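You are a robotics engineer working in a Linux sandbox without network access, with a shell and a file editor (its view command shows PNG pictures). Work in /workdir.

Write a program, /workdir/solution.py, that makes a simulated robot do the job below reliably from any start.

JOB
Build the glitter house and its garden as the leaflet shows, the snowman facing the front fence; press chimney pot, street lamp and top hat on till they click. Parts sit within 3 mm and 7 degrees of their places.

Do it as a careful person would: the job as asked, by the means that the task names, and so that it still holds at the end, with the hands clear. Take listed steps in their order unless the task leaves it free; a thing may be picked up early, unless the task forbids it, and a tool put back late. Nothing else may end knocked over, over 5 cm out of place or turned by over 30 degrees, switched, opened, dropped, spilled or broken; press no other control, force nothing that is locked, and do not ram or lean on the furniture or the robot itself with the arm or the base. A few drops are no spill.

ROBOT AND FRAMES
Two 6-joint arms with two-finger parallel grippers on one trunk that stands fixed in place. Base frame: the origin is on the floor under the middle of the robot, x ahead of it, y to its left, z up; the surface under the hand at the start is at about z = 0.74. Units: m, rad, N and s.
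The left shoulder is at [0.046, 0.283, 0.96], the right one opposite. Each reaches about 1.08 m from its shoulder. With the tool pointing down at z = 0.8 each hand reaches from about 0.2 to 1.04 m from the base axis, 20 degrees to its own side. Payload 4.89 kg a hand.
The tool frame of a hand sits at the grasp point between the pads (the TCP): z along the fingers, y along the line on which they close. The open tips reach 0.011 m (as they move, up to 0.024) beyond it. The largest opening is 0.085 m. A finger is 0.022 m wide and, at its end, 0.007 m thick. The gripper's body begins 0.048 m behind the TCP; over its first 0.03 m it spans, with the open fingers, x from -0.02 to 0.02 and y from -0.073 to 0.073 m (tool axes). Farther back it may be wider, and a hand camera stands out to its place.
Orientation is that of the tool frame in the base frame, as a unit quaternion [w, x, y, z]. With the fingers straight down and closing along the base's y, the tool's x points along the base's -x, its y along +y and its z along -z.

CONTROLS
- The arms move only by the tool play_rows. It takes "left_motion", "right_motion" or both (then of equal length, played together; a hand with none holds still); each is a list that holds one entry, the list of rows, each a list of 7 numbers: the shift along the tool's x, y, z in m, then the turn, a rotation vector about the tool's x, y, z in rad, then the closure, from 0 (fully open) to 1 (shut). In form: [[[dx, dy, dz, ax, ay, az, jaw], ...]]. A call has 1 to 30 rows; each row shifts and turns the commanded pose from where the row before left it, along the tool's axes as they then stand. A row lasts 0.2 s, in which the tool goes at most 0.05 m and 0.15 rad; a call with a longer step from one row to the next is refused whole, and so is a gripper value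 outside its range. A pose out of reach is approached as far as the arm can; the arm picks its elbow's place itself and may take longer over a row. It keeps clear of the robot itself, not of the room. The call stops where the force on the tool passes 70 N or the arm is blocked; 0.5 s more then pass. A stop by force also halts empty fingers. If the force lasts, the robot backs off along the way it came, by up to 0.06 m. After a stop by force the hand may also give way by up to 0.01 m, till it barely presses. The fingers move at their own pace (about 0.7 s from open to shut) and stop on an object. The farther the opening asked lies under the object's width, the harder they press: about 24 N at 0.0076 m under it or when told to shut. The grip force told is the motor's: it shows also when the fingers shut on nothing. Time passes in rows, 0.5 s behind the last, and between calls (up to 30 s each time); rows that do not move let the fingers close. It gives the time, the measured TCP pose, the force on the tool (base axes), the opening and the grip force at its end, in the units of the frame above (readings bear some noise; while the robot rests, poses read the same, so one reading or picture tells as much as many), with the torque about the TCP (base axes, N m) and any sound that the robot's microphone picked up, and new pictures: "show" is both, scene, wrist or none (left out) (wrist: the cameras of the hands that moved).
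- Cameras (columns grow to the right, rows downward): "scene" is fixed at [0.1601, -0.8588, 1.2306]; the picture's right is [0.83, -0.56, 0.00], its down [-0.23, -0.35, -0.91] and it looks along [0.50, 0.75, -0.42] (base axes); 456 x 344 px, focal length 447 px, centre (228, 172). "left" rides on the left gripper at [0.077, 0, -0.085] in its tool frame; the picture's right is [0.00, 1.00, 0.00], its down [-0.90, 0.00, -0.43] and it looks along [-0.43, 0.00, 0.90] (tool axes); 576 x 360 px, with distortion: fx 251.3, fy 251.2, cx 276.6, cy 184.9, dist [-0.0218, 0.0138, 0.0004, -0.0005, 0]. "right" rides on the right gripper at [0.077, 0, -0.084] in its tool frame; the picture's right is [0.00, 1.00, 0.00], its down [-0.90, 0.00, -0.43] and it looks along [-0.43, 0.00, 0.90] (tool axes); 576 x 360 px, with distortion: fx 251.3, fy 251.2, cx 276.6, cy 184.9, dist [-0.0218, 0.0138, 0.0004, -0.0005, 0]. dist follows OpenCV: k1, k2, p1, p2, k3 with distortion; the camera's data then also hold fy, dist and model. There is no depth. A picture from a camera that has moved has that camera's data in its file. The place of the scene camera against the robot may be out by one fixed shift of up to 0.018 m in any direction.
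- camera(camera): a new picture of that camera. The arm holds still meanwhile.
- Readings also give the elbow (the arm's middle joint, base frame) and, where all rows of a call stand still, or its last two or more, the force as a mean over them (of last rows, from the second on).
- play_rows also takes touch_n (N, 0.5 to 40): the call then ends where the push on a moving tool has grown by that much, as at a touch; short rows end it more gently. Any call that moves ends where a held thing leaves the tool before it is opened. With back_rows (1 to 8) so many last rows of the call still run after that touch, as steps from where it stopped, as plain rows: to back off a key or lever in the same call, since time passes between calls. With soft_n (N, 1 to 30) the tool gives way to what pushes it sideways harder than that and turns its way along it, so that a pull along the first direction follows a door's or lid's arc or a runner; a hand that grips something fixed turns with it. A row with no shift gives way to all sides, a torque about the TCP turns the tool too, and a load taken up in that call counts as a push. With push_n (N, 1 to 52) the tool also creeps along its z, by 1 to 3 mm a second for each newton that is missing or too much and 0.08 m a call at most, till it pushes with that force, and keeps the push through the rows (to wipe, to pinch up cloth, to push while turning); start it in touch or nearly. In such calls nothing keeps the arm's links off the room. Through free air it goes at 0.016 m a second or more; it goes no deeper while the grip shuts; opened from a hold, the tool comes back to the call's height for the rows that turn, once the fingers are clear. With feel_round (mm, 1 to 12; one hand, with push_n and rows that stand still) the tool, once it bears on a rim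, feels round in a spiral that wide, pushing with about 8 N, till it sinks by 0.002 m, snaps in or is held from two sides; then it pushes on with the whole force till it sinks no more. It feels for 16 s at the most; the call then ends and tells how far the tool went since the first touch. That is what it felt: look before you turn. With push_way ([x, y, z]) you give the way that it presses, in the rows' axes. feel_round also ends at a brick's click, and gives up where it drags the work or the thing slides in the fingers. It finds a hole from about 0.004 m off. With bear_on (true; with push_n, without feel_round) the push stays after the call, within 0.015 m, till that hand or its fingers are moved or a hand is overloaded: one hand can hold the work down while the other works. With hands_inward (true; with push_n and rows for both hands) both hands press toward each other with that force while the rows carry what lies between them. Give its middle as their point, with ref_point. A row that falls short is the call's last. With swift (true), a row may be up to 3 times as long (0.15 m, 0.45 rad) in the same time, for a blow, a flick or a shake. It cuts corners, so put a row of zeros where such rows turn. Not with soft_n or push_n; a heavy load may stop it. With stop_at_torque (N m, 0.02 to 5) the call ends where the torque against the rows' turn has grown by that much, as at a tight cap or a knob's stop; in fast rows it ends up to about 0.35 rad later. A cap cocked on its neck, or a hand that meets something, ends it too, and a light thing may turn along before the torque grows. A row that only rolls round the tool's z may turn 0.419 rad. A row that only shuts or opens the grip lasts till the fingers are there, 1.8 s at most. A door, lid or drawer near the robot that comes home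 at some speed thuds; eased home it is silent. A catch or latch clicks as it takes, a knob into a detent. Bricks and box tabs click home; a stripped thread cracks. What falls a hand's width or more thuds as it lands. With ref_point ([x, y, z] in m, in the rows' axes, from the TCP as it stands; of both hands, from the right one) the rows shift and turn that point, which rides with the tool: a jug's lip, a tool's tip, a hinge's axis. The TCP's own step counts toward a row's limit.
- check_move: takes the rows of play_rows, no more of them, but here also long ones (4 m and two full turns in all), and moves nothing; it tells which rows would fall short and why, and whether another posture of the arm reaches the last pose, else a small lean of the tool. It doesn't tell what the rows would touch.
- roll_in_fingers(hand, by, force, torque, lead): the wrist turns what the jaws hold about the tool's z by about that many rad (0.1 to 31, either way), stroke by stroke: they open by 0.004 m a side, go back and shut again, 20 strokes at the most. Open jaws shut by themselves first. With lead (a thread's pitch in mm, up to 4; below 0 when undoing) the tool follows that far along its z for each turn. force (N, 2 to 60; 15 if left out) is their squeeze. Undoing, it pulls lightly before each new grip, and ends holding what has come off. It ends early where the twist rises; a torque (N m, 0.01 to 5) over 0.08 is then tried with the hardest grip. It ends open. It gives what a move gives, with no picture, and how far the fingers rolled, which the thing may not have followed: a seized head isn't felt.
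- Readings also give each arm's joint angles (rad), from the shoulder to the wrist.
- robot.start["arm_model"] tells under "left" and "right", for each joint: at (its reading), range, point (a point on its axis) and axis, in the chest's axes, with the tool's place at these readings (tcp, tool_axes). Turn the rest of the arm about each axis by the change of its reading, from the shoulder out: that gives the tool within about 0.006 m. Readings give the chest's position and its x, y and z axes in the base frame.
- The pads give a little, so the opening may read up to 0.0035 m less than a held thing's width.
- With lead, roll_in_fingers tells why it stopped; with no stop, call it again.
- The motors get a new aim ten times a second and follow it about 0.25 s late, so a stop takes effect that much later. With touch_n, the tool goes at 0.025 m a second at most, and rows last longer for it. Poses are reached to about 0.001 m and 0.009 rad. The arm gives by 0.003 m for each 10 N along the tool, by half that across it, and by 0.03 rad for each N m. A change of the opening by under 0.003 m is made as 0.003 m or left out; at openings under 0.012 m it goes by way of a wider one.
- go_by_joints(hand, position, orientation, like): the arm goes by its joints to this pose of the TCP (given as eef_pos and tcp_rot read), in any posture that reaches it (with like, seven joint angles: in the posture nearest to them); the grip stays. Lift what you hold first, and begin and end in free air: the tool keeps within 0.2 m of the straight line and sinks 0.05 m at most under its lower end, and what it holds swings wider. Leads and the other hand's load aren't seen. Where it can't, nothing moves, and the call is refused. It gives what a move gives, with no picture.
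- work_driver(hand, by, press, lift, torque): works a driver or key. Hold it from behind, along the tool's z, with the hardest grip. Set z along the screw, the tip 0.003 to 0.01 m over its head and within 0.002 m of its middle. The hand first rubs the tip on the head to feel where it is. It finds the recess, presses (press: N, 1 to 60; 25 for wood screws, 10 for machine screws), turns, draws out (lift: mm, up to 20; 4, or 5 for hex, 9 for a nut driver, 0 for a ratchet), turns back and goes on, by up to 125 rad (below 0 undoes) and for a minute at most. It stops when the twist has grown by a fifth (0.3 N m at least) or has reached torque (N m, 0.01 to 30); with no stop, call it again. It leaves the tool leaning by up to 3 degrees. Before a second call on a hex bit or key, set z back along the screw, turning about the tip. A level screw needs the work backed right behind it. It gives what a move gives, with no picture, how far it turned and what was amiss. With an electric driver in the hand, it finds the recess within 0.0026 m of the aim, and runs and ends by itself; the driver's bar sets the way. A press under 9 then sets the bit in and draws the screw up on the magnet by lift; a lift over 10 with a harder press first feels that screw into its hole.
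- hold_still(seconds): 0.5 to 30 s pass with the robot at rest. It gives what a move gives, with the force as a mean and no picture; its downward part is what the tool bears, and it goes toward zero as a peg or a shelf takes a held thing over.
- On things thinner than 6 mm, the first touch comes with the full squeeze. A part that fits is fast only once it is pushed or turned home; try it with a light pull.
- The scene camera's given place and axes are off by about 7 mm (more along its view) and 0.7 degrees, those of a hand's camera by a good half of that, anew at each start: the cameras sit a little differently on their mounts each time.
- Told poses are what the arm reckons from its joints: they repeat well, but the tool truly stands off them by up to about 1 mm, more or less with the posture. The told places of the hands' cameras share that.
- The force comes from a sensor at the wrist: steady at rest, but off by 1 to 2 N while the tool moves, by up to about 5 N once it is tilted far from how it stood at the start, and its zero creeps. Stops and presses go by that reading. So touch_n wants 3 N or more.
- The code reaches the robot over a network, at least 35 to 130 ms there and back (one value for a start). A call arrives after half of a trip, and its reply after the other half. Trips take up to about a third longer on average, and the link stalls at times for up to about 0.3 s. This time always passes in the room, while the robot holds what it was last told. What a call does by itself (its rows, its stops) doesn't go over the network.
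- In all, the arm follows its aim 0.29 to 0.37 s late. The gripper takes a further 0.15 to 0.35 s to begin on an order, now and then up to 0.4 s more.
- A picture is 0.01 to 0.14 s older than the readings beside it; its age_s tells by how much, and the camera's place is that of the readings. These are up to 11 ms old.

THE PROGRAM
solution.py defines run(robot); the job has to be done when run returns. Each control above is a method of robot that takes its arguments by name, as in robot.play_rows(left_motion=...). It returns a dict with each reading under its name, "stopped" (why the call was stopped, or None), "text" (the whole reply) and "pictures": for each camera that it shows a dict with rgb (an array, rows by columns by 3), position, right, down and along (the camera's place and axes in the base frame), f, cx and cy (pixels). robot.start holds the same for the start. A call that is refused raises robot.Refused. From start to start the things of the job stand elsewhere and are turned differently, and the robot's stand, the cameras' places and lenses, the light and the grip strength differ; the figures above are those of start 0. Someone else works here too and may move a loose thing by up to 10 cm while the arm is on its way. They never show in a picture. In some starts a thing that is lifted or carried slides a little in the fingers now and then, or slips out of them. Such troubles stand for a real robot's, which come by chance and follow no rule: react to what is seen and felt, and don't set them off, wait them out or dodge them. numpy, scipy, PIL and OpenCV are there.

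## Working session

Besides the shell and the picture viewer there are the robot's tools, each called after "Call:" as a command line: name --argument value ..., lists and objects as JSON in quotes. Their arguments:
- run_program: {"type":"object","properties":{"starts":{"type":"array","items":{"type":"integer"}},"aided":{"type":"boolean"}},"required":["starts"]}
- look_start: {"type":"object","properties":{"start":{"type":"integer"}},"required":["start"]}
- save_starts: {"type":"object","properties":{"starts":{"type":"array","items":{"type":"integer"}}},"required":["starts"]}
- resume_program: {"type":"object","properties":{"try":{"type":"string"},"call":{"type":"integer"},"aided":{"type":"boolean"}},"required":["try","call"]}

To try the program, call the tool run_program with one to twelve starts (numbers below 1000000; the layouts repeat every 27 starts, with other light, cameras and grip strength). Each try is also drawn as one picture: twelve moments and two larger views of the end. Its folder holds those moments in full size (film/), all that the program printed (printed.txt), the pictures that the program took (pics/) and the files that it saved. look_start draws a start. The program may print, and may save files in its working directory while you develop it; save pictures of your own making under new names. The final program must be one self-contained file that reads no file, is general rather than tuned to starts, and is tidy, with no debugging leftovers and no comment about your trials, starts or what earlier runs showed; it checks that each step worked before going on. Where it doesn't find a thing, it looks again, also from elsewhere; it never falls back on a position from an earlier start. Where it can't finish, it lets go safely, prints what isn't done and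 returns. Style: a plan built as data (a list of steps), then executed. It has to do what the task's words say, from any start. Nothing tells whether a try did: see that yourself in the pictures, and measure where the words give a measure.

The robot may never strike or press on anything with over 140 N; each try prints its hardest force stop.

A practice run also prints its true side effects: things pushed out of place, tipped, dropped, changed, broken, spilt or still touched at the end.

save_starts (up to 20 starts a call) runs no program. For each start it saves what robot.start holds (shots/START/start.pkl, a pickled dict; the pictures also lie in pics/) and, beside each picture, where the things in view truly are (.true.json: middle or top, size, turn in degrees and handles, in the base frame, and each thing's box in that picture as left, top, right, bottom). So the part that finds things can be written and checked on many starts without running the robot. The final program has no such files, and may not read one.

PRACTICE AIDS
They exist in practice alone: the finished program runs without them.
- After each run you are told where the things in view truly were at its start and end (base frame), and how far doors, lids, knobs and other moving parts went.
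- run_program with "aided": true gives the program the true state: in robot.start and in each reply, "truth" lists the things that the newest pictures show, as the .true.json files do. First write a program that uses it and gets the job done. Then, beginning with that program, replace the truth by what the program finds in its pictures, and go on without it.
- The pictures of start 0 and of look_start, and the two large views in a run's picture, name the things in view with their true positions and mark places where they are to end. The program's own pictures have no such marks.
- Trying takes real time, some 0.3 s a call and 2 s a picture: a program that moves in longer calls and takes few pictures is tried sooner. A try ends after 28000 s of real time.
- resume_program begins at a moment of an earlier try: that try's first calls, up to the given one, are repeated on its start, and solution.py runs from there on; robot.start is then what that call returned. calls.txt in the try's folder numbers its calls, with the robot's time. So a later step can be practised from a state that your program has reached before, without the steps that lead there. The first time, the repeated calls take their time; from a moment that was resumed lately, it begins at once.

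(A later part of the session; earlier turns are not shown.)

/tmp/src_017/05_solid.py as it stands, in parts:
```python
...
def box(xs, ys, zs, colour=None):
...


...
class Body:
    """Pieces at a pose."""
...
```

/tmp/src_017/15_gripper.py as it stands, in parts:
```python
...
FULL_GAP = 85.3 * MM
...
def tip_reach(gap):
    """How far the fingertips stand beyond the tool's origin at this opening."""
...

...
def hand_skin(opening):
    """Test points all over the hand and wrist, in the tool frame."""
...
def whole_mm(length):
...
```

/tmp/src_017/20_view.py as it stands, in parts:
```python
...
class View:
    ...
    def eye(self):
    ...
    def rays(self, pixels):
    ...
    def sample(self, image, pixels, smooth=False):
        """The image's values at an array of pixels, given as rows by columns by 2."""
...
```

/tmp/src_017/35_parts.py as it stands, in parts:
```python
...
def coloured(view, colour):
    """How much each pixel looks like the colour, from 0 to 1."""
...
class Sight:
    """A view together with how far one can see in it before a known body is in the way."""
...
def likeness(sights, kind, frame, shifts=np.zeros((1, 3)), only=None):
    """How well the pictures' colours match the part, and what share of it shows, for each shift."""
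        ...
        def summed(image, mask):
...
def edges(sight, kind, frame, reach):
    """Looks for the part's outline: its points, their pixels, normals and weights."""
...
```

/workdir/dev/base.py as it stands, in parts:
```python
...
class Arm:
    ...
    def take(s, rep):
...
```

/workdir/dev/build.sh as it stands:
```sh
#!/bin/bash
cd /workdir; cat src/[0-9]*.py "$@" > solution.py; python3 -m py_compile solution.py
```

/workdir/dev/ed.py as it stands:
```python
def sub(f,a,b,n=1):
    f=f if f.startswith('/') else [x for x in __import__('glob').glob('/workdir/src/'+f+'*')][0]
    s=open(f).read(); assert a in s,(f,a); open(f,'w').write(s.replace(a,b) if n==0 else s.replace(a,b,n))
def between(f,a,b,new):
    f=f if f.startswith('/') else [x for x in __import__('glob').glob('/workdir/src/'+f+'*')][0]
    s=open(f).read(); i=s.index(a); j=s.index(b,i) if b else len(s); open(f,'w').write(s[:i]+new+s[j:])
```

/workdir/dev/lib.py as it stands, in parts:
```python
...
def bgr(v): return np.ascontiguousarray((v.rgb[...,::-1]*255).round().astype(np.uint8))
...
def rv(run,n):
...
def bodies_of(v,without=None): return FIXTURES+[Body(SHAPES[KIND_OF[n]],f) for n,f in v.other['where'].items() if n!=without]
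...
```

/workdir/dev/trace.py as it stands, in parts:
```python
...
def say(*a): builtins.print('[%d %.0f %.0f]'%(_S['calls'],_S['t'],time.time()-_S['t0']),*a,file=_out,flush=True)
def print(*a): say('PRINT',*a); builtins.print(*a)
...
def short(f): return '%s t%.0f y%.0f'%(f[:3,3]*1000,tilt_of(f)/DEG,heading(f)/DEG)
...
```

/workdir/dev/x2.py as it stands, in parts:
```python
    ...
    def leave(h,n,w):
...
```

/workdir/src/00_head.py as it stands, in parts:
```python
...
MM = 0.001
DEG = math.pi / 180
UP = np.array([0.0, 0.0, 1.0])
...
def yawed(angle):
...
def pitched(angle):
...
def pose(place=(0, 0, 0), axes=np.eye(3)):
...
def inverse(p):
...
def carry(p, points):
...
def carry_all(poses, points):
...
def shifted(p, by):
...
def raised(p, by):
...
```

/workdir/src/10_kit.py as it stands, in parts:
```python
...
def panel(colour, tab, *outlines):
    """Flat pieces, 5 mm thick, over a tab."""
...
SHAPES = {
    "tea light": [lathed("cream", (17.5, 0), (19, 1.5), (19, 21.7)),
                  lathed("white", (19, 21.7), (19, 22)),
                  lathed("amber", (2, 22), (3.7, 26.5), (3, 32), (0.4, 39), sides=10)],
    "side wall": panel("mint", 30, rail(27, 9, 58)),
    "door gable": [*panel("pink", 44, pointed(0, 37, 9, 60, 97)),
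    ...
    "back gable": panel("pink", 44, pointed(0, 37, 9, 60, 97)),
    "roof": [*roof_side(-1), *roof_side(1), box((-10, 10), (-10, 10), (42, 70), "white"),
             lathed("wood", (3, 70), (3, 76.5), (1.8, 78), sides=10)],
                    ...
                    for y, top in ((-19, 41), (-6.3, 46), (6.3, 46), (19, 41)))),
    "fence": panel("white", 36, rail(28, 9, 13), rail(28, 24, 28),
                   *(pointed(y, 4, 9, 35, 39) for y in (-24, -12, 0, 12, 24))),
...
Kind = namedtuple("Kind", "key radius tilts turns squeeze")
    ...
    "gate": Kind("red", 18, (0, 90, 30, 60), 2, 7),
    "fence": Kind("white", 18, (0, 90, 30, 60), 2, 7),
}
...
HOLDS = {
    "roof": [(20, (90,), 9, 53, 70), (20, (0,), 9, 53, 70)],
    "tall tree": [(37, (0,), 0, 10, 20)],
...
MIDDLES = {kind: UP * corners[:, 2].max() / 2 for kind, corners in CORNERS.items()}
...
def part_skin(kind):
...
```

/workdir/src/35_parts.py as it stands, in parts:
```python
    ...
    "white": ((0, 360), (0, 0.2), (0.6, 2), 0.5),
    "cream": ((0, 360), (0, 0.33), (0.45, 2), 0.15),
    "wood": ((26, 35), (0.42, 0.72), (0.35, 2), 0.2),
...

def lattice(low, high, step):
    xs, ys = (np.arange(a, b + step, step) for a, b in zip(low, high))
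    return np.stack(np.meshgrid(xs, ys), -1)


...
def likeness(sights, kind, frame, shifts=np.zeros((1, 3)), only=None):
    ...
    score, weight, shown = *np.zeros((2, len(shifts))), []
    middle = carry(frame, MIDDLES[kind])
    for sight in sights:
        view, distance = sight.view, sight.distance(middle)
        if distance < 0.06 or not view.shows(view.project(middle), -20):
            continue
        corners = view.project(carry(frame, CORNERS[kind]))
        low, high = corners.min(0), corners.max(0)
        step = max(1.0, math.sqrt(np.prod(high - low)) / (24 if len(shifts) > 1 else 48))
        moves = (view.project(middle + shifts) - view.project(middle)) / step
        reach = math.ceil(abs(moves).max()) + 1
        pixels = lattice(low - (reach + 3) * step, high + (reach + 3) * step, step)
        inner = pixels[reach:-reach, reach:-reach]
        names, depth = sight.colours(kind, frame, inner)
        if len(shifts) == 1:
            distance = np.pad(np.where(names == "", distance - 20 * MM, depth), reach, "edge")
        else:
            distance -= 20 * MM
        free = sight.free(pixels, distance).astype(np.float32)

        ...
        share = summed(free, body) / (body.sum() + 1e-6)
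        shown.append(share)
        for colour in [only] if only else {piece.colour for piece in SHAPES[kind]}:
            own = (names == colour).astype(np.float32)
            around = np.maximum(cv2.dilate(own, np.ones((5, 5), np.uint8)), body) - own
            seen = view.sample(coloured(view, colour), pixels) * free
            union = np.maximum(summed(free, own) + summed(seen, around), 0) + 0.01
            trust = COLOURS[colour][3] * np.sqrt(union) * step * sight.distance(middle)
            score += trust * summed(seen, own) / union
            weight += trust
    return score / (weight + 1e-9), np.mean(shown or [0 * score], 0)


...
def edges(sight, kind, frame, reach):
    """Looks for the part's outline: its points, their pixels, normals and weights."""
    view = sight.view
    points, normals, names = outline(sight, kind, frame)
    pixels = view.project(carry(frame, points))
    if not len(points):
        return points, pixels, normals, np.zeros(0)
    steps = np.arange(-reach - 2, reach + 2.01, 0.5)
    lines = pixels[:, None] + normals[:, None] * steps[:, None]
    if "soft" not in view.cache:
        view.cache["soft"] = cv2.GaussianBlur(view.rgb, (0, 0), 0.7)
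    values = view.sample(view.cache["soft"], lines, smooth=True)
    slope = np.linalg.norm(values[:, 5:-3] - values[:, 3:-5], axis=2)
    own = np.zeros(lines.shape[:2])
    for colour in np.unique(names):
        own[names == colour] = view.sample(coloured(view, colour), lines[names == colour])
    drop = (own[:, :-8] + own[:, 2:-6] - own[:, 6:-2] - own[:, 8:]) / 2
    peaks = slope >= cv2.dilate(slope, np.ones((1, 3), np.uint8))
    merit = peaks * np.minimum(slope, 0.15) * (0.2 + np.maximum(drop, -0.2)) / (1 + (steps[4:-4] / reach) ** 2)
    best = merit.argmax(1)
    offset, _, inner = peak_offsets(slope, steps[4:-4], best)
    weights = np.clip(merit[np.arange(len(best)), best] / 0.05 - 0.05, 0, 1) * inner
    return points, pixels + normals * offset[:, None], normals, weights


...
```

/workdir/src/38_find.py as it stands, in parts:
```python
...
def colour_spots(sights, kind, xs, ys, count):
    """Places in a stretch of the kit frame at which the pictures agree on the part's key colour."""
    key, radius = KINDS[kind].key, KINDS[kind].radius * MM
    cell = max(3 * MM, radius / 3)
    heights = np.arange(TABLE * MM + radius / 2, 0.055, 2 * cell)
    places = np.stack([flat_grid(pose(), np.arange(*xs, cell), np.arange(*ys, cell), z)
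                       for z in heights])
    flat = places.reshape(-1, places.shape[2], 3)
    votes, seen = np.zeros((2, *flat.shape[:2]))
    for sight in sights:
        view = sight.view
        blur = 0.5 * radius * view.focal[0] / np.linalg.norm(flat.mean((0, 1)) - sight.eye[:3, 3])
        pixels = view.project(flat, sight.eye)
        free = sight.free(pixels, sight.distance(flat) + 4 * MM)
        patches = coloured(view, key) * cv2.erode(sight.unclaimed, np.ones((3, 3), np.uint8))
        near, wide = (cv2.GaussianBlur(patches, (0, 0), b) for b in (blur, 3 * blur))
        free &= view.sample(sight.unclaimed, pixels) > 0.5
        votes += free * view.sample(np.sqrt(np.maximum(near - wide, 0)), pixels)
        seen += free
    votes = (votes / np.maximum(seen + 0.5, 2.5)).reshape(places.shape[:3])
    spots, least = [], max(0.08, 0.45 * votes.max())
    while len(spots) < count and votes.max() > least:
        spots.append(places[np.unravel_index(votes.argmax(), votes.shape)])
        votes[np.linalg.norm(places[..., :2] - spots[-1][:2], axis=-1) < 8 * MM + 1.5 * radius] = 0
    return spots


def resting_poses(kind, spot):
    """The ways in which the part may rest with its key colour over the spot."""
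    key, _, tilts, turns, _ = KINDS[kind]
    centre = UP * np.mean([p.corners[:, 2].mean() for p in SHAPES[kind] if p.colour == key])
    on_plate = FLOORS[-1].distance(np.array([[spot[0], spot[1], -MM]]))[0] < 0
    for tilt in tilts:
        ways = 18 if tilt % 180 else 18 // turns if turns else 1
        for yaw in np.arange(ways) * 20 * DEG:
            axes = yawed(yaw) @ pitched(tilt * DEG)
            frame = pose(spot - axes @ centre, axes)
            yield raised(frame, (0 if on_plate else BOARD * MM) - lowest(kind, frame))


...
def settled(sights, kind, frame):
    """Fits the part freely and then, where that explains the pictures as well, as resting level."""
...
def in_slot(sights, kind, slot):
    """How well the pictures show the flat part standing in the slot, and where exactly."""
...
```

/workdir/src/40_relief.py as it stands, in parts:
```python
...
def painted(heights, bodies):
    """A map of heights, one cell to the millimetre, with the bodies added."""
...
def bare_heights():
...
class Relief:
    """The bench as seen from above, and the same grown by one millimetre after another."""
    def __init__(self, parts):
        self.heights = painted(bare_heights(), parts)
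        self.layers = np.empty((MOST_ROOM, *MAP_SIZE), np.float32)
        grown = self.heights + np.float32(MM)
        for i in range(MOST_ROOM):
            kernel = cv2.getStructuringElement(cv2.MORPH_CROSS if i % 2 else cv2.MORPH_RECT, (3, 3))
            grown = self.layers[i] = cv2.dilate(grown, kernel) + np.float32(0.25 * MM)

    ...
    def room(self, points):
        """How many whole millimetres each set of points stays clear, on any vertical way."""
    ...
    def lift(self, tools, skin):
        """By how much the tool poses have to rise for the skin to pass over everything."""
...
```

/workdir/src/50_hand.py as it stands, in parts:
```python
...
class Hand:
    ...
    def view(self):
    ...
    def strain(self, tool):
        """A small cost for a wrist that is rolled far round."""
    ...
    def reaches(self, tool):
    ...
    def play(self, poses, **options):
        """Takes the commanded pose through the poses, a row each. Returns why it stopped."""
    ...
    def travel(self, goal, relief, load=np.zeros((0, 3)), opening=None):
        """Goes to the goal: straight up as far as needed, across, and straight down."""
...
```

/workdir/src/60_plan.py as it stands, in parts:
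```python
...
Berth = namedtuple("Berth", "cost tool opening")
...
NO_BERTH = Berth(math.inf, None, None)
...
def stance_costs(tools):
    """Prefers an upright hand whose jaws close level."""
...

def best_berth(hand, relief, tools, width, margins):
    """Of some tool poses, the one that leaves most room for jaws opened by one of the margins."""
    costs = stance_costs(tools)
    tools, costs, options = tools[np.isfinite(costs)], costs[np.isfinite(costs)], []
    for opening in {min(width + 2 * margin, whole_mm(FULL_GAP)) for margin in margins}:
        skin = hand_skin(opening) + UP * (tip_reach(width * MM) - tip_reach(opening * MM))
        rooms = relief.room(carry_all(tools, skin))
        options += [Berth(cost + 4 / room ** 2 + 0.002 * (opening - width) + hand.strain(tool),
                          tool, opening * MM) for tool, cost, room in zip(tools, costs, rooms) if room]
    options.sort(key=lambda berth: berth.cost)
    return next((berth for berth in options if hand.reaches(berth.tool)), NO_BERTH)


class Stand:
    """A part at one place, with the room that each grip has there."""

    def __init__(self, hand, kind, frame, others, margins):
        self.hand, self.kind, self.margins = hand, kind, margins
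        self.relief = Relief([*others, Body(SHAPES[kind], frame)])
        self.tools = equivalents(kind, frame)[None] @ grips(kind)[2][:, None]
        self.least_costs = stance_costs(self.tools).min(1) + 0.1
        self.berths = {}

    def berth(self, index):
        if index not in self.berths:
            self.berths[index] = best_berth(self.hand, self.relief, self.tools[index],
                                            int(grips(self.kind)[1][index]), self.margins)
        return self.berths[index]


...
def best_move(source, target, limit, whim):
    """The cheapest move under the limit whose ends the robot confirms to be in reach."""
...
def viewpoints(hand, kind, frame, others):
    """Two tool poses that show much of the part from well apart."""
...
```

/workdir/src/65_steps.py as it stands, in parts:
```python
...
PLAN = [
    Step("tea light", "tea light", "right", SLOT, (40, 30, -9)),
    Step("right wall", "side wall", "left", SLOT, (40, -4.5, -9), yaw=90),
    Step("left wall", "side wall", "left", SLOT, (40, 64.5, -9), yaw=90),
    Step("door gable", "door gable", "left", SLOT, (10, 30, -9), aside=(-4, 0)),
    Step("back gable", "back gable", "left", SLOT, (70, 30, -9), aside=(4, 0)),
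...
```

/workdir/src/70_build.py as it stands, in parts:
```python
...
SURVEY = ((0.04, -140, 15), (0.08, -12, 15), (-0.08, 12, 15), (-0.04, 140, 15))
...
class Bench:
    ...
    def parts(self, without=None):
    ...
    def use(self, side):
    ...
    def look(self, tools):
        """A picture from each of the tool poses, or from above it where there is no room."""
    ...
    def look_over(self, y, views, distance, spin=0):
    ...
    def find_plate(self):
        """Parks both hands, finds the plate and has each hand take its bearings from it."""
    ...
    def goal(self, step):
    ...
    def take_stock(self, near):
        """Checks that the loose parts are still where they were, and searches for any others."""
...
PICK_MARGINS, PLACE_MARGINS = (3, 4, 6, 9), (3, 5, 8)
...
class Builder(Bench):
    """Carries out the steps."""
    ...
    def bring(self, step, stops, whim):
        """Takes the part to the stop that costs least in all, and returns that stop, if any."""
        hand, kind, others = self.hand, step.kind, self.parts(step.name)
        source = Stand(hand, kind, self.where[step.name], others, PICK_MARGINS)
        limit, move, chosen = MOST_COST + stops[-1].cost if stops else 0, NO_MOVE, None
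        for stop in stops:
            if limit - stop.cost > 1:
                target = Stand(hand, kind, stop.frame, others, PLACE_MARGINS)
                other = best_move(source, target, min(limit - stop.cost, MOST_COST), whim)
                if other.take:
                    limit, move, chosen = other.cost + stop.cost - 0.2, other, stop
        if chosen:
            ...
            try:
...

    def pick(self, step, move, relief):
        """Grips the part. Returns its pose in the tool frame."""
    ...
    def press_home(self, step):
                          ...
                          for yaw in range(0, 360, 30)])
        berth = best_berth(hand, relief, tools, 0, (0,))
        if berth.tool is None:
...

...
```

View /workdir/v/a.png

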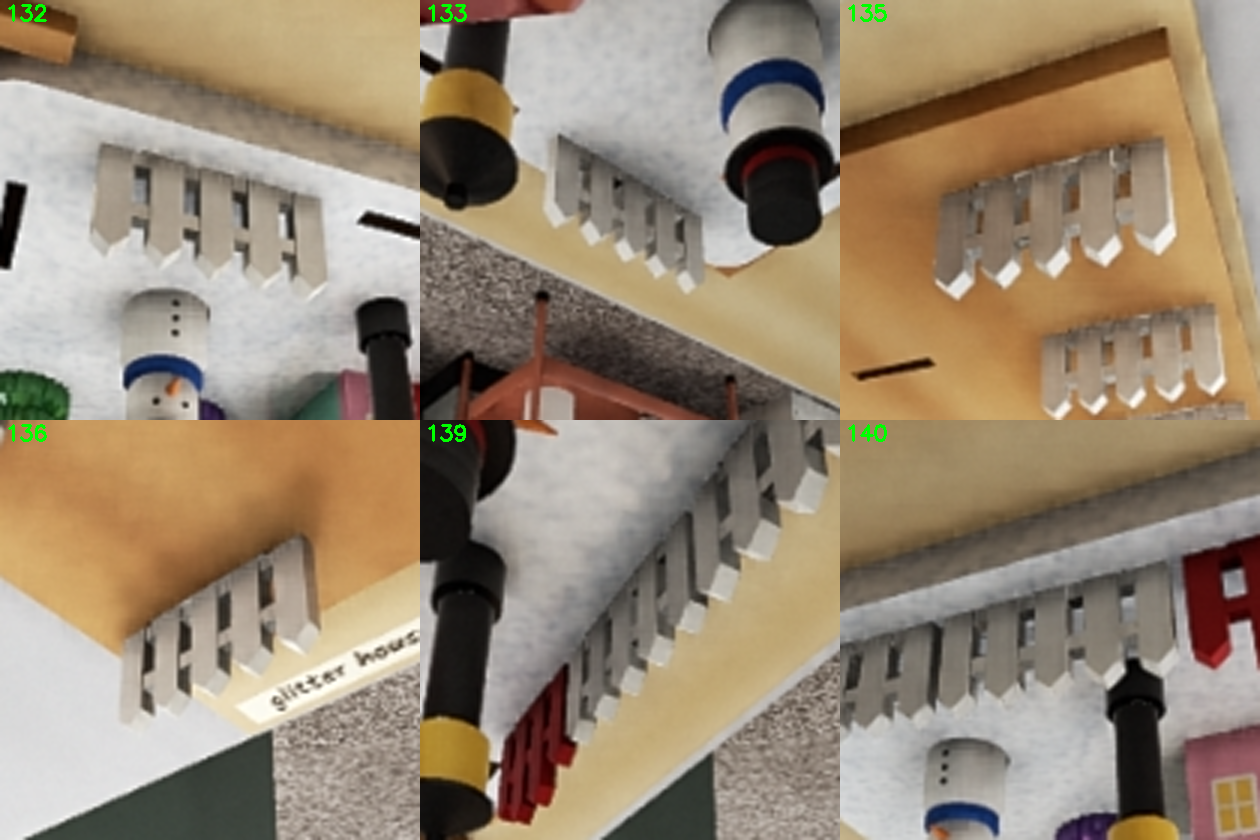

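```bash
cd /workdir/dev; cat > /tmp/e.py <<'E'
from ed import *
sub('10_kit','box((-10, 10), (-10, 10), (42, 70), "white")','box((-11, 11), (-11, 11), (42, 70.5), "white")')
sub('10_kit','"roof": [(20, (90,), 9, 53, 70), (20, (0,), 9, 53, 70)]','"roof": [(22, (90,), 10, 53, 70), (22, (0,), 10, 53, 70)]')
between('60_plan','def best_berth','class Stand','''def best_berth(hand, reliefs, tools, width, margins):
    """Of some tool poses, the one that leaves most room for the jaws: when they are opened by one
    of the margins in the first relief, and when they are closed to the width in the second."""
    costs = stance_costs(tools)
    tools, costs, options = tools[np.isfinite(costs)], costs[np.isfinite(costs)], []
    closed = reliefs[1].room(carry_all(tools, hand_skin(width)))
    tools, costs, closed = tools[closed > 0], costs[closed > 0], closed[closed > 0]
    for opening in {min(width + 2 * margin, whole_mm(FULL_GAP)) for margin in margins}:
        skin = hand_skin(opening) + UP * (tip_reach(width * MM) - tip_reach(opening * MM))
        rooms = np.minimum(reliefs[0].room(carry_all(tools, skin)), closed + 1)
        options += [Berth(cost + 4 / room ** 2 + 0.002 * (opening - width) + hand.strain(tool),
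                          tool, opening * MM) for tool, cost, room in zip(tools, costs, rooms) if room]
    options.sort(key=lambda berth: berth.cost)
    return next((berth for berth in options if hand.reaches(berth.tool)), NO_BERTH)


''')
sub('60_plan','''        self.relief = Relief([*others, Body(SHAPES[kind], frame)])
        self.tools''','''        self.relief, self.rest = Relief([*others.parts, Body(SHAPES[kind], frame)]), others
        self.tools''')
sub('60_plan','"""A part at one place, with the room that each grip has there."""','"""A part at one place in the relief of the others, with the room that each grip has there."""')
sub('60_plan','best_berth(self.hand, self.relief, self.tools[index],','best_berth(self.hand, (self.relief, self.rest), self.tools[index],')
sub('40_relief','        self.heights = painted(bare_heights(), parts)','        self.parts, self.heights = parts, painted(bare_heights(), parts)')
sub('70_build','hand, kind, others = self.hand, step.kind, self.parts(step.name)\n        source','hand, kind, others = self.hand, step.kind, Relief(self.parts(step.name))\n        source')
sub('70_build','best_berth(hand, relief, tools, 0, (0,))','best_berth(hand, (relief, relief), tools, 0, (0,))')
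E
./py /tmp/e.py; time ./py p1.py 3 1 11 8
```

```text
1 29s tea light t0 0.8(0.1/l0/o18>0.1/l0/o16)t0 4s | right wall t0 0.3(0.1/l0/o18>0.1/l0/o16)t0 1s | left wall t0 0.3(0.1/l0/o18>0.1/l0/o16)t0 1s | door gable t0 0.3(0.1/l0/o18>0.2/l0/o16)t0 1s | back gable t0 0.3(0.1/l0/o18>0.2/l0/o16)t0 1s | roof t0 0.4(0.1/l0/o18>0.2/l0/o16)t0 1s | chimney pot t2 0.6(0.2/l2/o18>0.1/l0/o16)t0 2s | tall tree t0 1.0(0.1/l0/o18>0.2/l0/o16)t0 3s | back tree t0 1.0(0.1/l0/o18>0.1/l0/o16)t0 3s | left tree t108 2.1(0.6/l58/o12>0.5/l50/o16)t0 1s | street lamp t82 1.4(0.2/l22/o18>0.7/l59/o16)t0 1s | snowman t0 0.4(0.1/l0/o17>0.1/l0/o15)t0 3s | top hat t0 0.6(0.1/l0/o18>0.2/l0/o16)t0 1s | gate t0 0.4(0.1/l0/o18>0.2/l0/o16)t0 1s | right fence t0 0.4(0.1/l0/o18>0.2/l0/o16)t0 1s | middle fence t0 0.6(0.2/l19/o18>0.2/l19/o16)t0 2s | left fence t0 0.4(0.1/l0/o18>0.2/l0/o16)t0 0s | side fence t0 0.3(0.1/l9/o18>0.1/l9/o16)t0 0s
3 23s chimney pot t179 1.4(0.4/l50/o18>0.5/l40/o16)t90 2.8(1.2/l30/o8>0.9/l59/o16)t0 3s | street lamp t100 1.6(0.5/l50/o18>0.6/l50/o16)t0 2s
8 14s left tree t108 0.6(0.2/l1/o18>0.1/l1/o16)t108 2.1(0.6/l57/o12>0.5/l50/o16)t0 1s
11 21s chimney pot t91 1.9(1.0/l15/o6>0.2/l0/o16)t90 2.0(0.4/l30/o18>0.9/l59/o16)t0 3s | street lamp t88 4.3(1.3/l17/o6>0.2/l8/o16)t89 1.1(0.2/l28/o18>0.7/l59/o16)t0 4s
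real	0m51.032s
user	1m14.141s
sys	0m2.793s
```

```bash
cd /workdir/dev; cat > drops.py <<'E'

# experiment: drop the flat parts here and there, and take pictures of them
def _experiment(b):
    rng=np.random.default_rng(int(abs(b.hand.base[0,3])*1e6)%100000)
    b.use('left'); h=b.hand; b.take_stock(0.28)
    for step in [s for s in PLAN if s.kind in('fence','gate') and s.name not in b.done and s.name in b.where]:
        try:
            others=Relief(b.parts(step.name)); goal=b.goal(step)
            src=Stand(h,step.kind,b.where[step.name],others,PICK_MARGINS); m=best_move(src,Stand(h,step.kind,goal,others,PLACE_MARGINS),20,0)
            if not m.take: continue
            held=b.pick(step,m,src.relief); origin=b.where.pop(step.name); t=rng.uniform(0.15,1)
            rel=Relief(b.parts()); load=carry(held,part_skin(step.kind))
            tool=h.arm.between(m.take.tool,m.leave.tool,0.005); tool=tool[int(t*(len(tool)-1))]
            tool=raised(tool,rel.lift([tool],np.vstack([load,hand_skin(5)]))+0.012)
            h.travel(tool,rel,load); h.holding=False; h.jaw=0.85
            h.play([shifted(h.aim,np.array([0,-0.012*k,0])) for k in (0,0,1,2,3)]); say('DROPPED',step.name,short(h.now))
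        except Trouble as e: say('trouble',e)
    for y in (0.0,0.28):
        vs_=b.look_over(y,SURVEY,0.33); say('survey',y,[v.no for v in vs_])
    vs_=b.look_over(0.15,SURVEY[1:2],0.4)
    for t in [t for t in _S['truth'] if t['name']=='picket fence']:
        c=carry(h.base,t['centre']); f=pose(c-pitched(math.pi/2)@MIDDLES['fence'],pitched(math.pi/2))
        try: say('closeup',c*1000,t['tilt'],t['yaw'],[v.no for v in b.look([raised(p,0.01) for p in viewpoints(h,'fence',f,b.parts())])])
        except Trouble as e: say('trouble',e)
def _run(robot):
    b=Builder(robot); b.find_plate(); _experiment(b)
E
cd ..; dev/build.sh dev/trace.py dev/drops.py
```

```text
(no output)
```

Call:
run_program --starts '[5,6,7,13,14]' --aided true

```text
start 5: the program ran to its end; ended at 360 s after 157 calls; force stops 0; side effects: none; picture: runs/025_start5/film.png
truly, at the start (base frame, m): side wall middle [0.736, 0.355, 0.778], turned -90.0 degrees; side wall middle [0.666, 0.355, 0.778], turned -90.0 degrees; back gable middle [0.736, 0.262, 0.798], turned -90.0 degrees; door gable middle [0.666, 0.262, 0.798], turned -90.0 degrees; garden gate middle [0.596, 0.262, 0.772], turned -90.0 degrees; picket fence middle [0.596, 0.355, 0.769], turned -90.0 degrees; picket fence middle [0.596, 0.44, 0.769], turned -90.0 degrees; picket fence middle [0.666, 0.44, 0.769], turned -90.0 degrees; picket fence middle [0.736, 0.44, 0.769], turned -90.0 degrees; small glitter tree middle [0.666, -0.28, 0.777], turned -90.0 degrees; small glitter tree middle [0.538, -0.237, 0.777], turned -73.0 degrees; tall glitter tree middle [0.625, -0.353, 0.783], turned 48.0 degrees; battery tea light middle [0.566, -0.153, 0.769], turned -54.0 degrees; glitter roof middle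 [0.708, -0.172, 0.788], turned -90.0 degrees; snowman middle [0.601, -0.21, 0.778], turned -90.0 degrees; chimney pot middle [0.638, -0.217, 0.757], turned 23.0 degrees
truly, at the end (base frame, m): side wall middle [0.736, 0.355, 0.778], turned -90.0 degrees; side wall middle [0.666, 0.355, 0.778], turned -90.0 degrees; back gable middle [0.736, 0.262, 0.798], turned -90.0 degrees; door gable middle [0.666, 0.262, 0.798], turned -90.0 degrees; garden gate middle [0.688, 0.184, 0.763], turned 35.0 degrees; picket fence middle [0.596, 0.195, 0.768], turned -14.0 degrees; picket fence middle [0.596, 0.44, 0.769], turned -90.0 degrees; picket fence middle [0.651, 0.376, 0.778], turned -91.0 degrees; picket fence middle [0.67, 0.116, 0.782], turned -33.0 degrees; small glitter tree middle [0.666, -0.28, 0.777], turned -90.0 degrees; small glitter tree middle [0.538, -0.237, 0.777], turned -73.0 degrees; tall glitter tree middle [0.625, -0.353, 0.783], turned 48.0 degrees; battery tea light middle [0.566, -0.153, 0.769], turned -54.0 degrees; glitter roof middle [0.708, -0.172, 0.788], turned -90.0 degrees; snowman middle [0.601, -0.21, 0.778], turned -90.0 degrees; chimney pot middle [0.638, -0.217, 0.757], turned 23.0 degrees

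start 6: the program ran to its end; ended at 357 s after 163 calls; force stops 0; side effects: none; picture: runs/025_start6/film.png
truly, at the start (base frame, m): side wall middle [0.636, 0.255, 0.778], turned -90.0 degrees; side wall middle [0.566, 0.255, 0.778], turned -90.0 degrees; back gable middle [0.636, 0.162, 0.798], turned -90.0 degrees; door gable middle [0.566, 0.162, 0.798], turned -90.0 degrees; garden gate middle [0.496, 0.162, 0.772], turned -90.0 degrees; picket fence middle [0.496, 0.255, 0.769], turned -90.0 degrees; picket fence middle [0.496, 0.34, 0.769], turned -90.0 degrees; picket fence middle [0.566, 0.34, 0.769], turned -90.0 degrees; picket fence middle [0.636, 0.34, 0.769], turned -90.0 degrees; small glitter tree middle [0.531, -0.455, 0.762], turned 164.0 degrees; small glitter tree middle [0.444, -0.147, 0.777], turned 179.0 degrees; tall glitter tree middle [0.651, -0.421, 0.783], turned 154.0 degrees; battery tea light middle [0.523, -0.247, 0.769], turned 93.0 degrees; glitter roof middle [0.608, -0.272, 0.788], turned -90.0 degrees; snowman middle [0.501, -0.31, 0.778], turned -90.0 degrees; chimney pot middle [0.419, -0.274, 0.748], turned 83.0 degrees
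truly, at the end (base frame, m): side wall middle [0.636, 0.255, 0.778], turned -90.0 degrees; side wall middle [0.566, 0.255, 0.778], turned -90.0 degrees; back gable middle [0.636, 0.162, 0.798], turned -90.0 degrees; door gable middle [0.566, 0.162, 0.798], turned -90.0 degrees; garden gate middle [0.495, 0.106, 0.76], turned 0.0 degrees; picket fence middle [0.495, 0.006, 0.782], turned -90.0 degrees; picket fence middle [0.495, 0.196, 0.778], turned -91.0 degrees; picket fence middle [0.53, 0.025, 0.765], turned 27.0 degrees; picket fence middle [0.56, -0.001, 0.769], turned -29.0 degrees; small glitter tree middle [0.531, -0.455, 0.763], turned 164.0 degrees; small glitter tree middle [0.444, -0.147, 0.777], turned 179.0 degrees; tall glitter tree middle [0.651, -0.421, 0.783], turned 154.0 degrees; battery tea light middle [0.523, -0.247, 0.769], turned 93.0 degrees; glitter roof middle [0.608, -0.272, 0.788], turned -90.0 degrees; snowman middle [0.501, -0.31, 0.778], turned -90.0 degrees; chimney pot middle [0.419, -0.274, 0.748], turned 83.0 degrees

start 7: the program ran to its end; ended at 324 s after 153 calls; force stops 0; side effects: none; picture: runs/025_start7/film.png
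truly, at the start (base frame, m): side wall middle [0.686, 0.205, 0.778], turned -90.0 degrees; side wall middle [0.616, 0.205, 0.778], turned -90.0 degrees; back gable middle [0.686, 0.112, 0.798], turned -90.0 degrees; door gable middle [0.616, 0.112, 0.798], turned -90.0 degrees; garden gate middle [0.546, 0.112, 0.772], turned -90.0 degrees; picket fence middle [0.546, 0.205, 0.769], turned -90.0 degrees; picket fence middle [0.546, 0.29, 0.769], turned -90.0 degrees; picket fence middle [0.616, 0.29, 0.769], turned -90.0 degrees; picket fence middle [0.686, 0.29, 0.769], turned -90.0 degrees; small glitter tree middle [0.498, -0.338, 0.777], turned -15.0 degrees; small glitter tree middle [0.482, -0.489, 0.777], turned 0.0 degrees; tall glitter tree middle [0.686, -0.43, 0.783], turned -90.0 degrees; battery tea light middle [0.551, -0.292, 0.769], turned -90.0 degrees; glitter roof middle [0.658, -0.322, 0.788], turned -90.0 degrees; snowman middle [0.557, -0.346, 0.778], turned -177.0 degrees; chimney pot middle [0.517, -0.438, 0.757], turned -117.0 degrees
truly, at the end (base frame, m): side wall middle [0.686, 0.205, 0.778], turned -90.0 degrees; side wall middle [0.616, 0.205, 0.778], turned -90.0 degrees; back gable middle [0.686, 0.112, 0.798], turned -90.0 degrees; door gable middle [0.616, 0.112, 0.798], turned -90.0 degrees; garden gate middle [0.569, -0.015, 0.765], turned -90.0 degrees; picket fence middle [0.552, 0.059, 0.759], turned -21.0 degrees; picket fence middle [0.548, 0.045, 0.766], turned 8.0 degrees; picket fence middle [0.561, 0.057, 0.788], turned -91.0 degrees; picket fence middle [0.66, 0.161, 0.778], turned -113.0 degrees; small glitter tree middle [0.498, -0.338, 0.777], turned -15.0 degrees; small glitter tree middle [0.482, -0.489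, 0.777], turned 0.0 degrees; tall glitter tree middle [0.686, -0.43, 0.783], turned -90.0 degrees; battery tea light middle [0.551, -0.292, 0.769], turned -90.0 degrees; glitter roof middle [0.658, -0.322, 0.788], turned -90.0 degrees; snowman middle [0.557, -0.346, 0.778], turned -177.0 degrees; chimney pot middle [0.517, -0.438, 0.757], turned -117.0 degrees

start 13: the program ran to its end; ended at 319 s after 153 calls; force stops 0; side effects: none; picture: runs/025_start13/film.png
truly, at the start (base frame, m): side wall middle [0.636, 0.305, 0.778], turned -90.0 degrees; side wall middle [0.566, 0.305, 0.778], turned -90.0 degrees; back gable middle [0.636, 0.212, 0.798], turned -90.0 degrees; door gable middle [0.566, 0.212, 0.798], turned -90.0 degrees; garden gate middle [0.496, 0.212, 0.772], turned -90.0 degrees; picket fence middle [0.496, 0.305, 0.769], turned -90.0 degrees; picket fence middle [0.496, 0.39, 0.769], turned -90.0 degrees; picket fence middle [0.566, 0.39, 0.769], turned -90.0 degrees; picket fence middle [0.636, 0.39, 0.769], turned -90.0 degrees; small glitter tree middle [0.474, -0.419, 0.777], turned 59.0 degrees; small glitter tree middle [0.528, -0.407, 0.777], turned -84.0 degrees; tall glitter tree middle [0.636, -0.33, 0.783], turned -90.0 degrees; battery tea light middle [0.455, -0.197, 0.769], turned -173.0 degrees; glitter roof middle [0.608, -0.222, 0.788], turned -90.0 degrees; snowman middle [0.509, -0.272, 0.778], turned 52.0 degrees; chimney pot middle [0.451, -0.342, 0.757], turned 26.0 degrees
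truly, at the end (base frame, m): side wall middle [0.636, 0.305, 0.778], turned -90.0 degrees; side wall middle [0.566, 0.305, 0.778], turned -90.0 degrees; back gable middle [0.636, 0.212, 0.798], turned -90.0 degrees; door gable middle [0.566, 0.212, 0.798], turned -90.0 degrees; garden gate middle [0.495, 0.065, 0.786], turned -90.0 degrees; picket fence middle [0.522, 0.137, 0.762], turned -6.0 degrees; picket fence middle [0.48, 0.162, 0.761], turned 39.0 degrees; picket fence middle [0.566, 0.39, 0.769], turned -90.0 degrees; picket fence middle [0.574, 0.141, 0.774], turned -45.0 degrees; small glitter tree middle [0.474, -0.419, 0.777], turned 59.0 degrees; small glitter tree middle [0.528, -0.407, 0.777], turned -84.0 degrees; tall glitter tree middle [0.636, -0.33, 0.783], turned -90.0 degrees; battery tea light middle [0.455, -0.197, 0.769], turned -173.0 degrees; glitter roof middle [0.608, -0.222, 0.788], turned -90.0 degrees; snowman middle [0.509, -0.272, 0.778], turned 52.0 degrees; chimney pot middle [0.451, -0.342, 0.757], turned 26.0 degrees

start 14: the program ran to its end; ended at 311 s after 142 calls; force stops 0; side effects: none; picture: runs/025_start14/film.png
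truly, at the start (base frame, m): side wall middle [0.736, 0.305, 0.778], turned -90.0 degrees; side wall middle [0.666, 0.305, 0.778], turned -90.0 degrees; back gable middle [0.736, 0.212, 0.798], turned -90.0 degrees; door gable middle [0.666, 0.212, 0.798], turned -90.0 degrees; garden gate middle [0.596, 0.212, 0.772], turned -90.0 degrees; picket fence middle [0.596, 0.305, 0.769], turned -90.0 degrees; picket fence middle [0.596, 0.39, 0.769], turned -90.0 degrees; picket fence middle [0.666, 0.39, 0.769], turned -90.0 degrees; picket fence middle [0.736, 0.39, 0.769], turned -90.0 degrees; small glitter tree middle [0.543, -0.179, 0.777], turned -173.0 degrees; small glitter tree middle [0.612, -0.376, 0.777], turned -121.0 degrees; tall glitter tree middle [0.736, -0.33, 0.783], turned -90.0 degrees; battery tea light middle [0.618, -0.176, 0.769], turned 26.0 degrees; glitter roof middle [0.708, -0.222, 0.788], turned -90.0 degrees; snowman middle [0.601, -0.26, 0.778], turned -90.0 degrees; chimney pot middle [0.763, -0.418, 0.757], turned -146.0 degrees
truly, at the end (base frame, m): side wall middle [0.736, 0.305, 0.778], turned -90.0 degrees; side wall middle [0.666, 0.305, 0.778], turned -90.0 degrees; back gable middle [0.736, 0.212, 0.798], turned -90.0 degrees; door gable middle [0.666, 0.212, 0.798], turned -90.0 degrees; garden gate middle [0.572, 0.158, 0.76], turned -47.0 degrees; picket fence middle [0.596, 0.055, 0.782], turned 28.0 degrees; picket fence middle [0.595, 0.325, 0.778], turned -61.0 degrees; picket fence middle [0.645, 0.081, 0.782], turned -36.0 degrees; picket fence middle [0.708, 0.331, 0.778], turned -55.0 degrees; small glitter tree middle [0.543, -0.179, 0.777], turned -173.0 degrees; small glitter tree middle [0.612, -0.376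, 0.777], turned -121.0 degrees; tall glitter tree middle [0.736, -0.33, 0.783], turned -90.0 degrees; battery tea light middle [0.618, -0.176, 0.769], turned 26.0 degrees; glitter roof middle [0.708, -0.222, 0.788], turned -90.0 degrees; snowman middle [0.601, -0.26, 0.778], turned -90.0 degrees; chimney pot middle [0.763, -0.418, 0.757], turned -146.0 degrees
```

```bash
cd /workdir; for r in runs/025_*; do echo $r; grep -h "closeup\|survey\|trouble\|END\|Error" $r/log.txt | cut -c1-120; done
```

```text
runs/025_start13
[89 188 282] trouble the part left the left hand
[120 241 352] survey 0.0 [26, 27, 28]
[129 263 376] survey 0.28 [29, 30, 31, 32]
[136 283 395] closeup [-38.5 128.1  -0.8] 58 -6.0 [34, 35]
[141 293 405] closeup [-80.6 153.   -1.8] 86 39.0 [36, 37]
[146 305 418] closeup [  4.7 381.3   6.2] 0 -90.0 [38, 39]
[153 319 431] closeup [ 13.4 132.3  11.2] 38 -45.0 [40, 41]
[153 319 431] END
runs/025_start14
[111 227 331] survey 0.0 [24, 25, 26]
[120 250 354] survey 0.28 [27, 28, 29, 30]
[127 270 376] closeup [-64.6  45.9  19.8] 0 28.0 [32, 33]
[132 283 388] closeup [-65.5 315.9  15.8] 0 -61.0 [34, 35]
[137 297 401] closeup [-15.6  71.9  19.8] 0 -36.0 [36, 37]
[142 311 415] closeup [ 47.5 321.9  15.8] 0 -55.0 [38, 39]
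[142 311 415] END
runs/025_start5
[94 216 298] trouble the part left the left hand
[126 281 381] survey 0.0 [30, 31, 32, 33]
[135 305 405] survey 0.28 [34, 35, 36, 37]
[142 323 423] closeup [-64.9 136.8   4.7] 0 -14.0 [39, 40]
[147 335 434] closeup [-64.8 381.8   5.7] 0 -90.0 [41, 42]
[152 346 444] closeup [ -9.8 317.8  14.7] 0 -91.0 [43, 44]
[157 360 456] closeup [ 9.1 57.8 18.7] 0 -33.0 [45, 46]
[157 360 456] END
runs/025_start6
[132 279 375] survey 0.0 [30, 31, 32]
[141 302 396] survey 0.28 [33, 34, 35, 36]
[148 323 414] closeup [-64.9  46.   18.9] 0 -90.0 [38, 39]
[153 334 424] closeup [-65.6 236.   14.9] 0 -91.0 [40, 41]
[158 346 436] closeup [-29.9  65.2   1.9] 90 27.0 [42, 43]
[163 357 445] closeup [ 0.2 39.3  5.9] 93 -29.0 [44, 45]
[163 357 445] END
runs/025_start7
[122 248 359] survey 0.0 [28, 29, 30]
[131 271 382] survey 0.28 [31, 32, 33, 34]
[138 290 401] closeup [-58.8 150.4  -3.9] 73 -21.0 [36, 37]
[143 300 412] closeup [-62.8 136.4   3.1] 90 8.0 [38, 39]
[148 312 425] closeup [-49.8 148.4  25.1] 0 -91.0 [40, 41]
[153 324 435] closeup [ 49.  252.6  15.1] 0 -113.0 [42, 43]
[153 324 435] END
```

```bash
cd /workdir/dev; cat > /tmp/a.py <<'E'
from lib import *
ims=[]
for R,ns in (('025_start13',(34,36,40,41)),('025_start6',(42,43,44,38)),('025_start7',(36,38,40,42))):
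  for n in ns:
    v=rv(R,n); im=bgr(v)[20:220,170:390]; im=cv2.resize(im,None,fx=1.5,fy=1.5,interpolation=cv2.INTER_CUBIC); cv2.putText(im,R[9:]+'/%d'%n,(5,20),0,0.6,(0,255,0),2); ims.append(im)
top=np.vstack([np.hstack(ims[i:i+4]) for i in (0,4,8)])
low=np.hstack([cv2.resize(bgr(rv('025_start6',n)),(660,412)) for n in (30,31)])
cv2.imwrite('/workdir/v/a.png',np.vstack([top,low]))
E
./py /tmp/a.py
```

```text
(no output)
```

View /workdir/v/a.png

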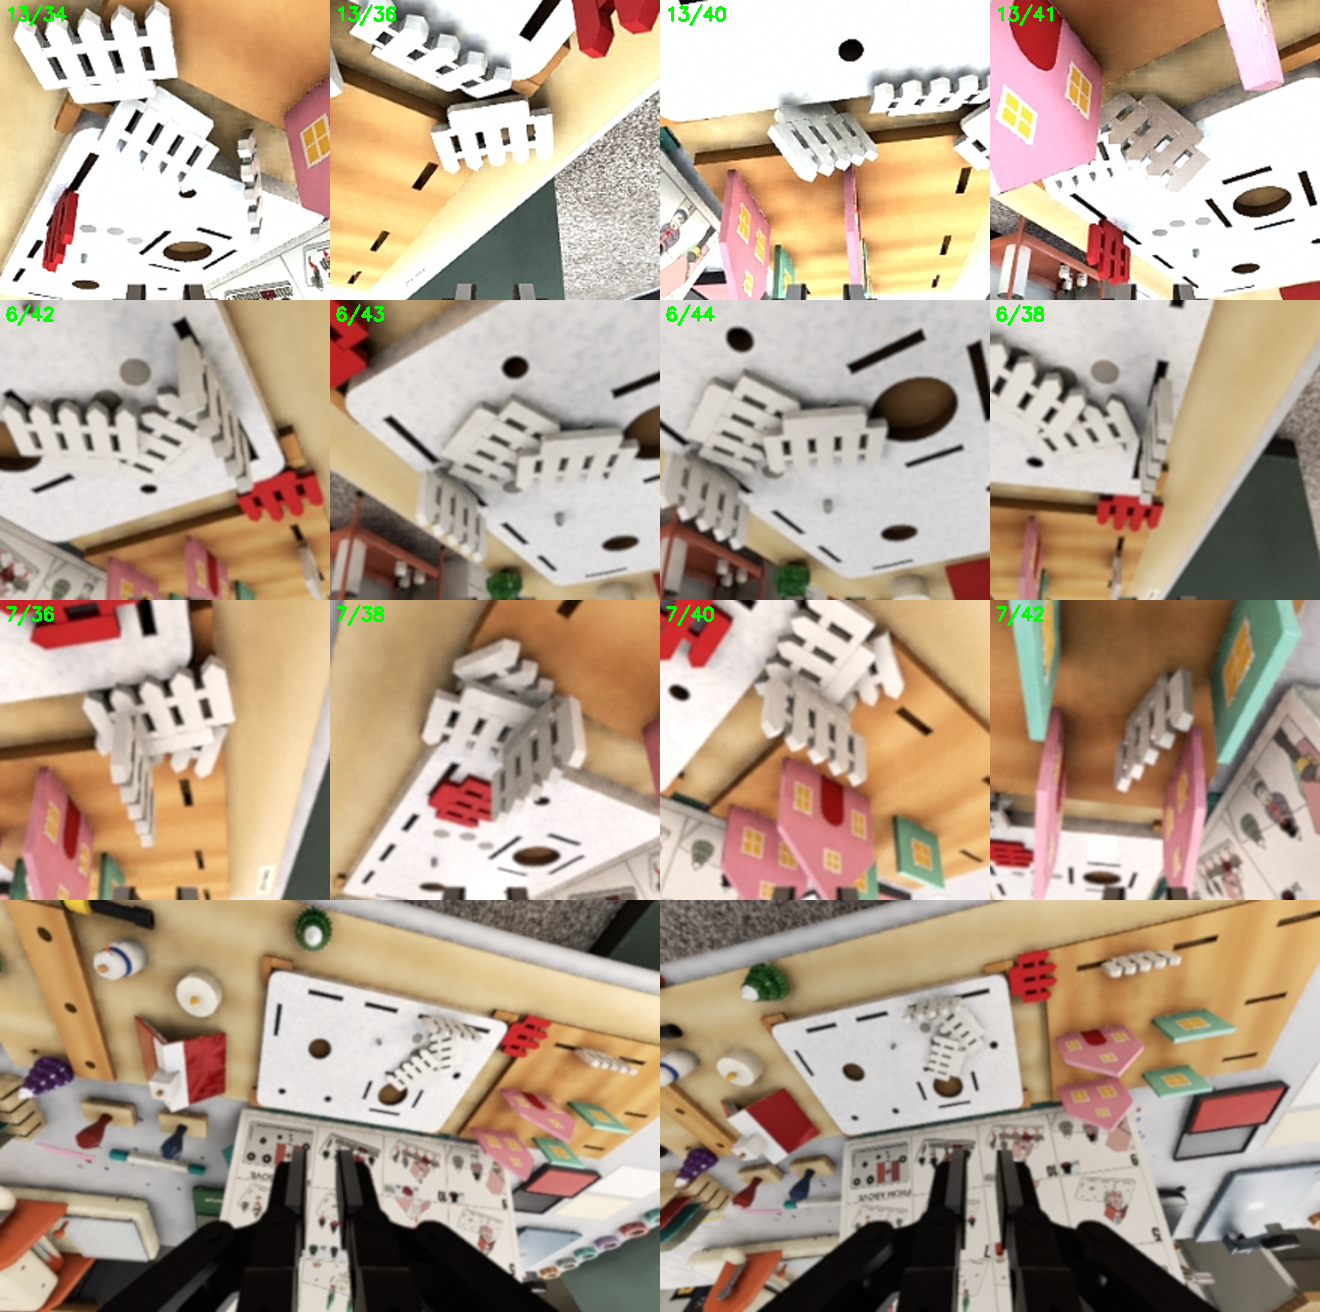

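```bash
cd /workdir/dev; cat > /tmp/e.py <<'E'
from ed import *
sub('10_kit','"fence": panel("white", 36','"fence": panel("pale", 36')
sub('10_kit','"fence": Kind("white", 18, (0, 90, 30, 60), 2, 7)','"fence": Kind("pale", 18, (0, 90, 30, 60), 2, 7)')
sub('35_parts','''    "cream": (''','''    "pale": ((0, 360), (0, 0.24), (0.3, 2), 1),
    "cream": (''')
sub('35_parts','''def lattice(low''','''def strokes(image, faint):
    """The edges in an image as two maps: the cosine and sine of their doubled directions.
    Edges much stronger than faint ones all count alike."""
    x, y = (np.atleast_3d(cv2.Scharr(image, -1, *way, scale=1 / 32)) for way in ((1, 0), (0, 1)))
    xx, yy, xy = (cv2.GaussianBlur(product.mean(2), (0, 0), 0.6) for product in (x * x, y * y, x * y))
    return np.array([xx - yy, 2 * xy]) / (xx + yy + faint ** 2)


def telltale(view, colour):
    """What gives a part of this key colour away. A pale one shows only by its many edges."""
    if colour != "pale":
        return coloured(view, colour)
    busy = np.hypot(*strokes(view.rgb, 0.03))
    return busy * cv2.dilate(coloured(view, colour), np.ones((3, 3), np.uint8))


def lattice(low''')
sub('35_parts','''        step = max(1.0, math.sqrt(np.prod(high - low)) / (24 if len(shifts) > 1 else 48))
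''','''        step = max(1.0, math.sqrt(np.prod(high - low)) / (24 if len(shifts) > 1 else 48))
        if kind == "fence":
            step = max(1.0, 1.2 * MM * view.focal[0] / distance)
''')
sub('35_parts','''            score += trust * summed(seen, own) / union
''','''            if colour == "pale":
                hits = sight.eye[:3, 3] + view.rays(inner.reshape(-1, 2)) * np.minimum(depth, 9).reshape(-1, 1)
                face = own * (abs(carry(inverse(frame), hits)[:, 0]) > 2.45 * MM).reshape(own.shape)
                drawn = strokes(cv2.GaussianBlur(own + face, (0, 0), 0.6), 0.25)
                found = strokes(view.sample(softened_picture(view), pixels), 0.015) * free
                fit = sum(map(summed, found, drawn)) / (summed(free, np.hypot(*drawn)) + 1)
                score += trust * 1.2 * fit * np.minimum(1, 1.3 * summed(seen, own) / (summed(free, own) + 1))
            else:
                score += trust * summed(seen, own) / union
''')
sub('35_parts','''    if "soft" not in view.cache:
        view.cache["soft"] = cv2.GaussianBlur(view.rgb, (0, 0), 0.7)
    values = view.sample(view.cache["soft"], lines, smooth=True)''','''    values = view.sample(softened_picture(view), lines, smooth=True)''')
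sub('35_parts','''def strokes(''','''def softened_picture(view):
    if "soft" not in view.cache:
        view.cache["soft"] = cv2.GaussianBlur(view.rgb, (0, 0), 0.7)
    return view.cache["soft"]


def strokes(''')
sub('38_find','patches = coloured(view, key) *','patches = telltale(view, key) *')
sub('38_find','''        ways = 18 if tilt % 180 else 18 // turns if turns else 1
        for yaw in np.arange(ways) * 20 * DEG:
            axes = yawed(yaw) @''','''        span = 360 if tilt % 180 else 360 // turns if turns else 1
        for yaw in range(0, span, 12 if kind == "fence" else 20):
            axes = yawed(yaw * DEG) @''')
E
./py /tmp/e.py; cat > f1.py <<'E'
# fence scores at known places
from lib import *
R='024_start1'
for n,name in ((128,'right fence'),(132,'right fence'),(135,'middle fence'),(139,'middle fence'),(145,'middle fence'),(159,'middle fence')):
    vs=[rv(R,n),rv(R,n+1)]; w=vs[0].other['where'][name]; S=[Sight(v,bodies_of(v,name)) for v in vs]
    t=time.time(); f=settled(S,'fence',w); print(n,'%.2f %.2f'%(likeness(S,'fence',w)[0][0],f.score),'slot %.2f'%in_slot(S,'fence',w).score,short(w),short(f.frame),'%.1fs'%(time.time()-t))
    print('    y:',[round(float(likeness(S,'fence',shifted(w,[0,d*MM,0]))[0][0]),2) for d in (-12,-6,-2,-1,0,1,2,6,12)],'z:',[round(float(likeness(S,'fence',shifted(w,[0,0,d*MM]))[0][0]),2) for d in (-4,-2,2,4,9)])
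E
./py f1.py
```

```text
128 0.51 0.45 slot 0.41 [-66.  295.1 -13. ] t0 y0 [-66.  294.5 -14.2] t1 y0 0.1s
    y: [0.29, 0.16, 0.4, 0.5, 0.51, 0.45, 0.35, 0.12, 0.29] z: [0.28, 0.43, 0.43, 0.31, 0.23]
132 0.51 0.40 slot 0.41 [-64. -83.  -9.] t0 y0 [-63.2 -82.3  -9. ] t0 y0 0.1s
    y: [0.32, 0.13, 0.34, 0.44, 0.51, 0.49, 0.39, 0.16, 0.33] z: [0.4, 0.52, 0.36, 0.24, 0.17]
135 0.50 0.40 slot 0.37 [-65.8 380.1 -13. ] t0 y-0 [-66.2 380.3 -14.1] t1 y0 0.1s
    y: [0.27, 0.15, 0.35, 0.45, 0.5, 0.45, 0.34, 0.15, 0.32] z: [0.36, 0.48, 0.38, 0.25, 0.14]
139 0.44 0.37 slot 0.32 [-64. -24.  -9.] t0 y-0 [-63.  -24.2 -10.1] t0 y-0 0.1s
    y: [0.37, 0.24, 0.33, 0.39, 0.44, 0.46, 0.39, 0.21, 0.37] z: [0.38, 0.44, 0.35, 0.27, 0.22]
145 0.05 0.02 slot 0.02 [ 53.7 -73.1   4.3] t90 y99 [ 53.8 -73.4   4.5] t90 y99 0.1s
    y: [-0.02, -0.0, 0.03, 0.04, 0.05, 0.06, 0.07, 0.05, 0.04] z: [0.06, 0.06, 0.04, 0.04, 0.04]
159 0.03 0.01 slot 0.01 [ 53.9 -77.7   2.6] t90 y95 [ 55.5 -75.5   2.6] t90 y94 0.1s
    y: [0.01, 0.02, 0.03, 0.03, 0.03, 0.02, 0.02, 0.05, 0.05] z: [0.04, 0.03, 0.02, 0.02, 0.0]
```

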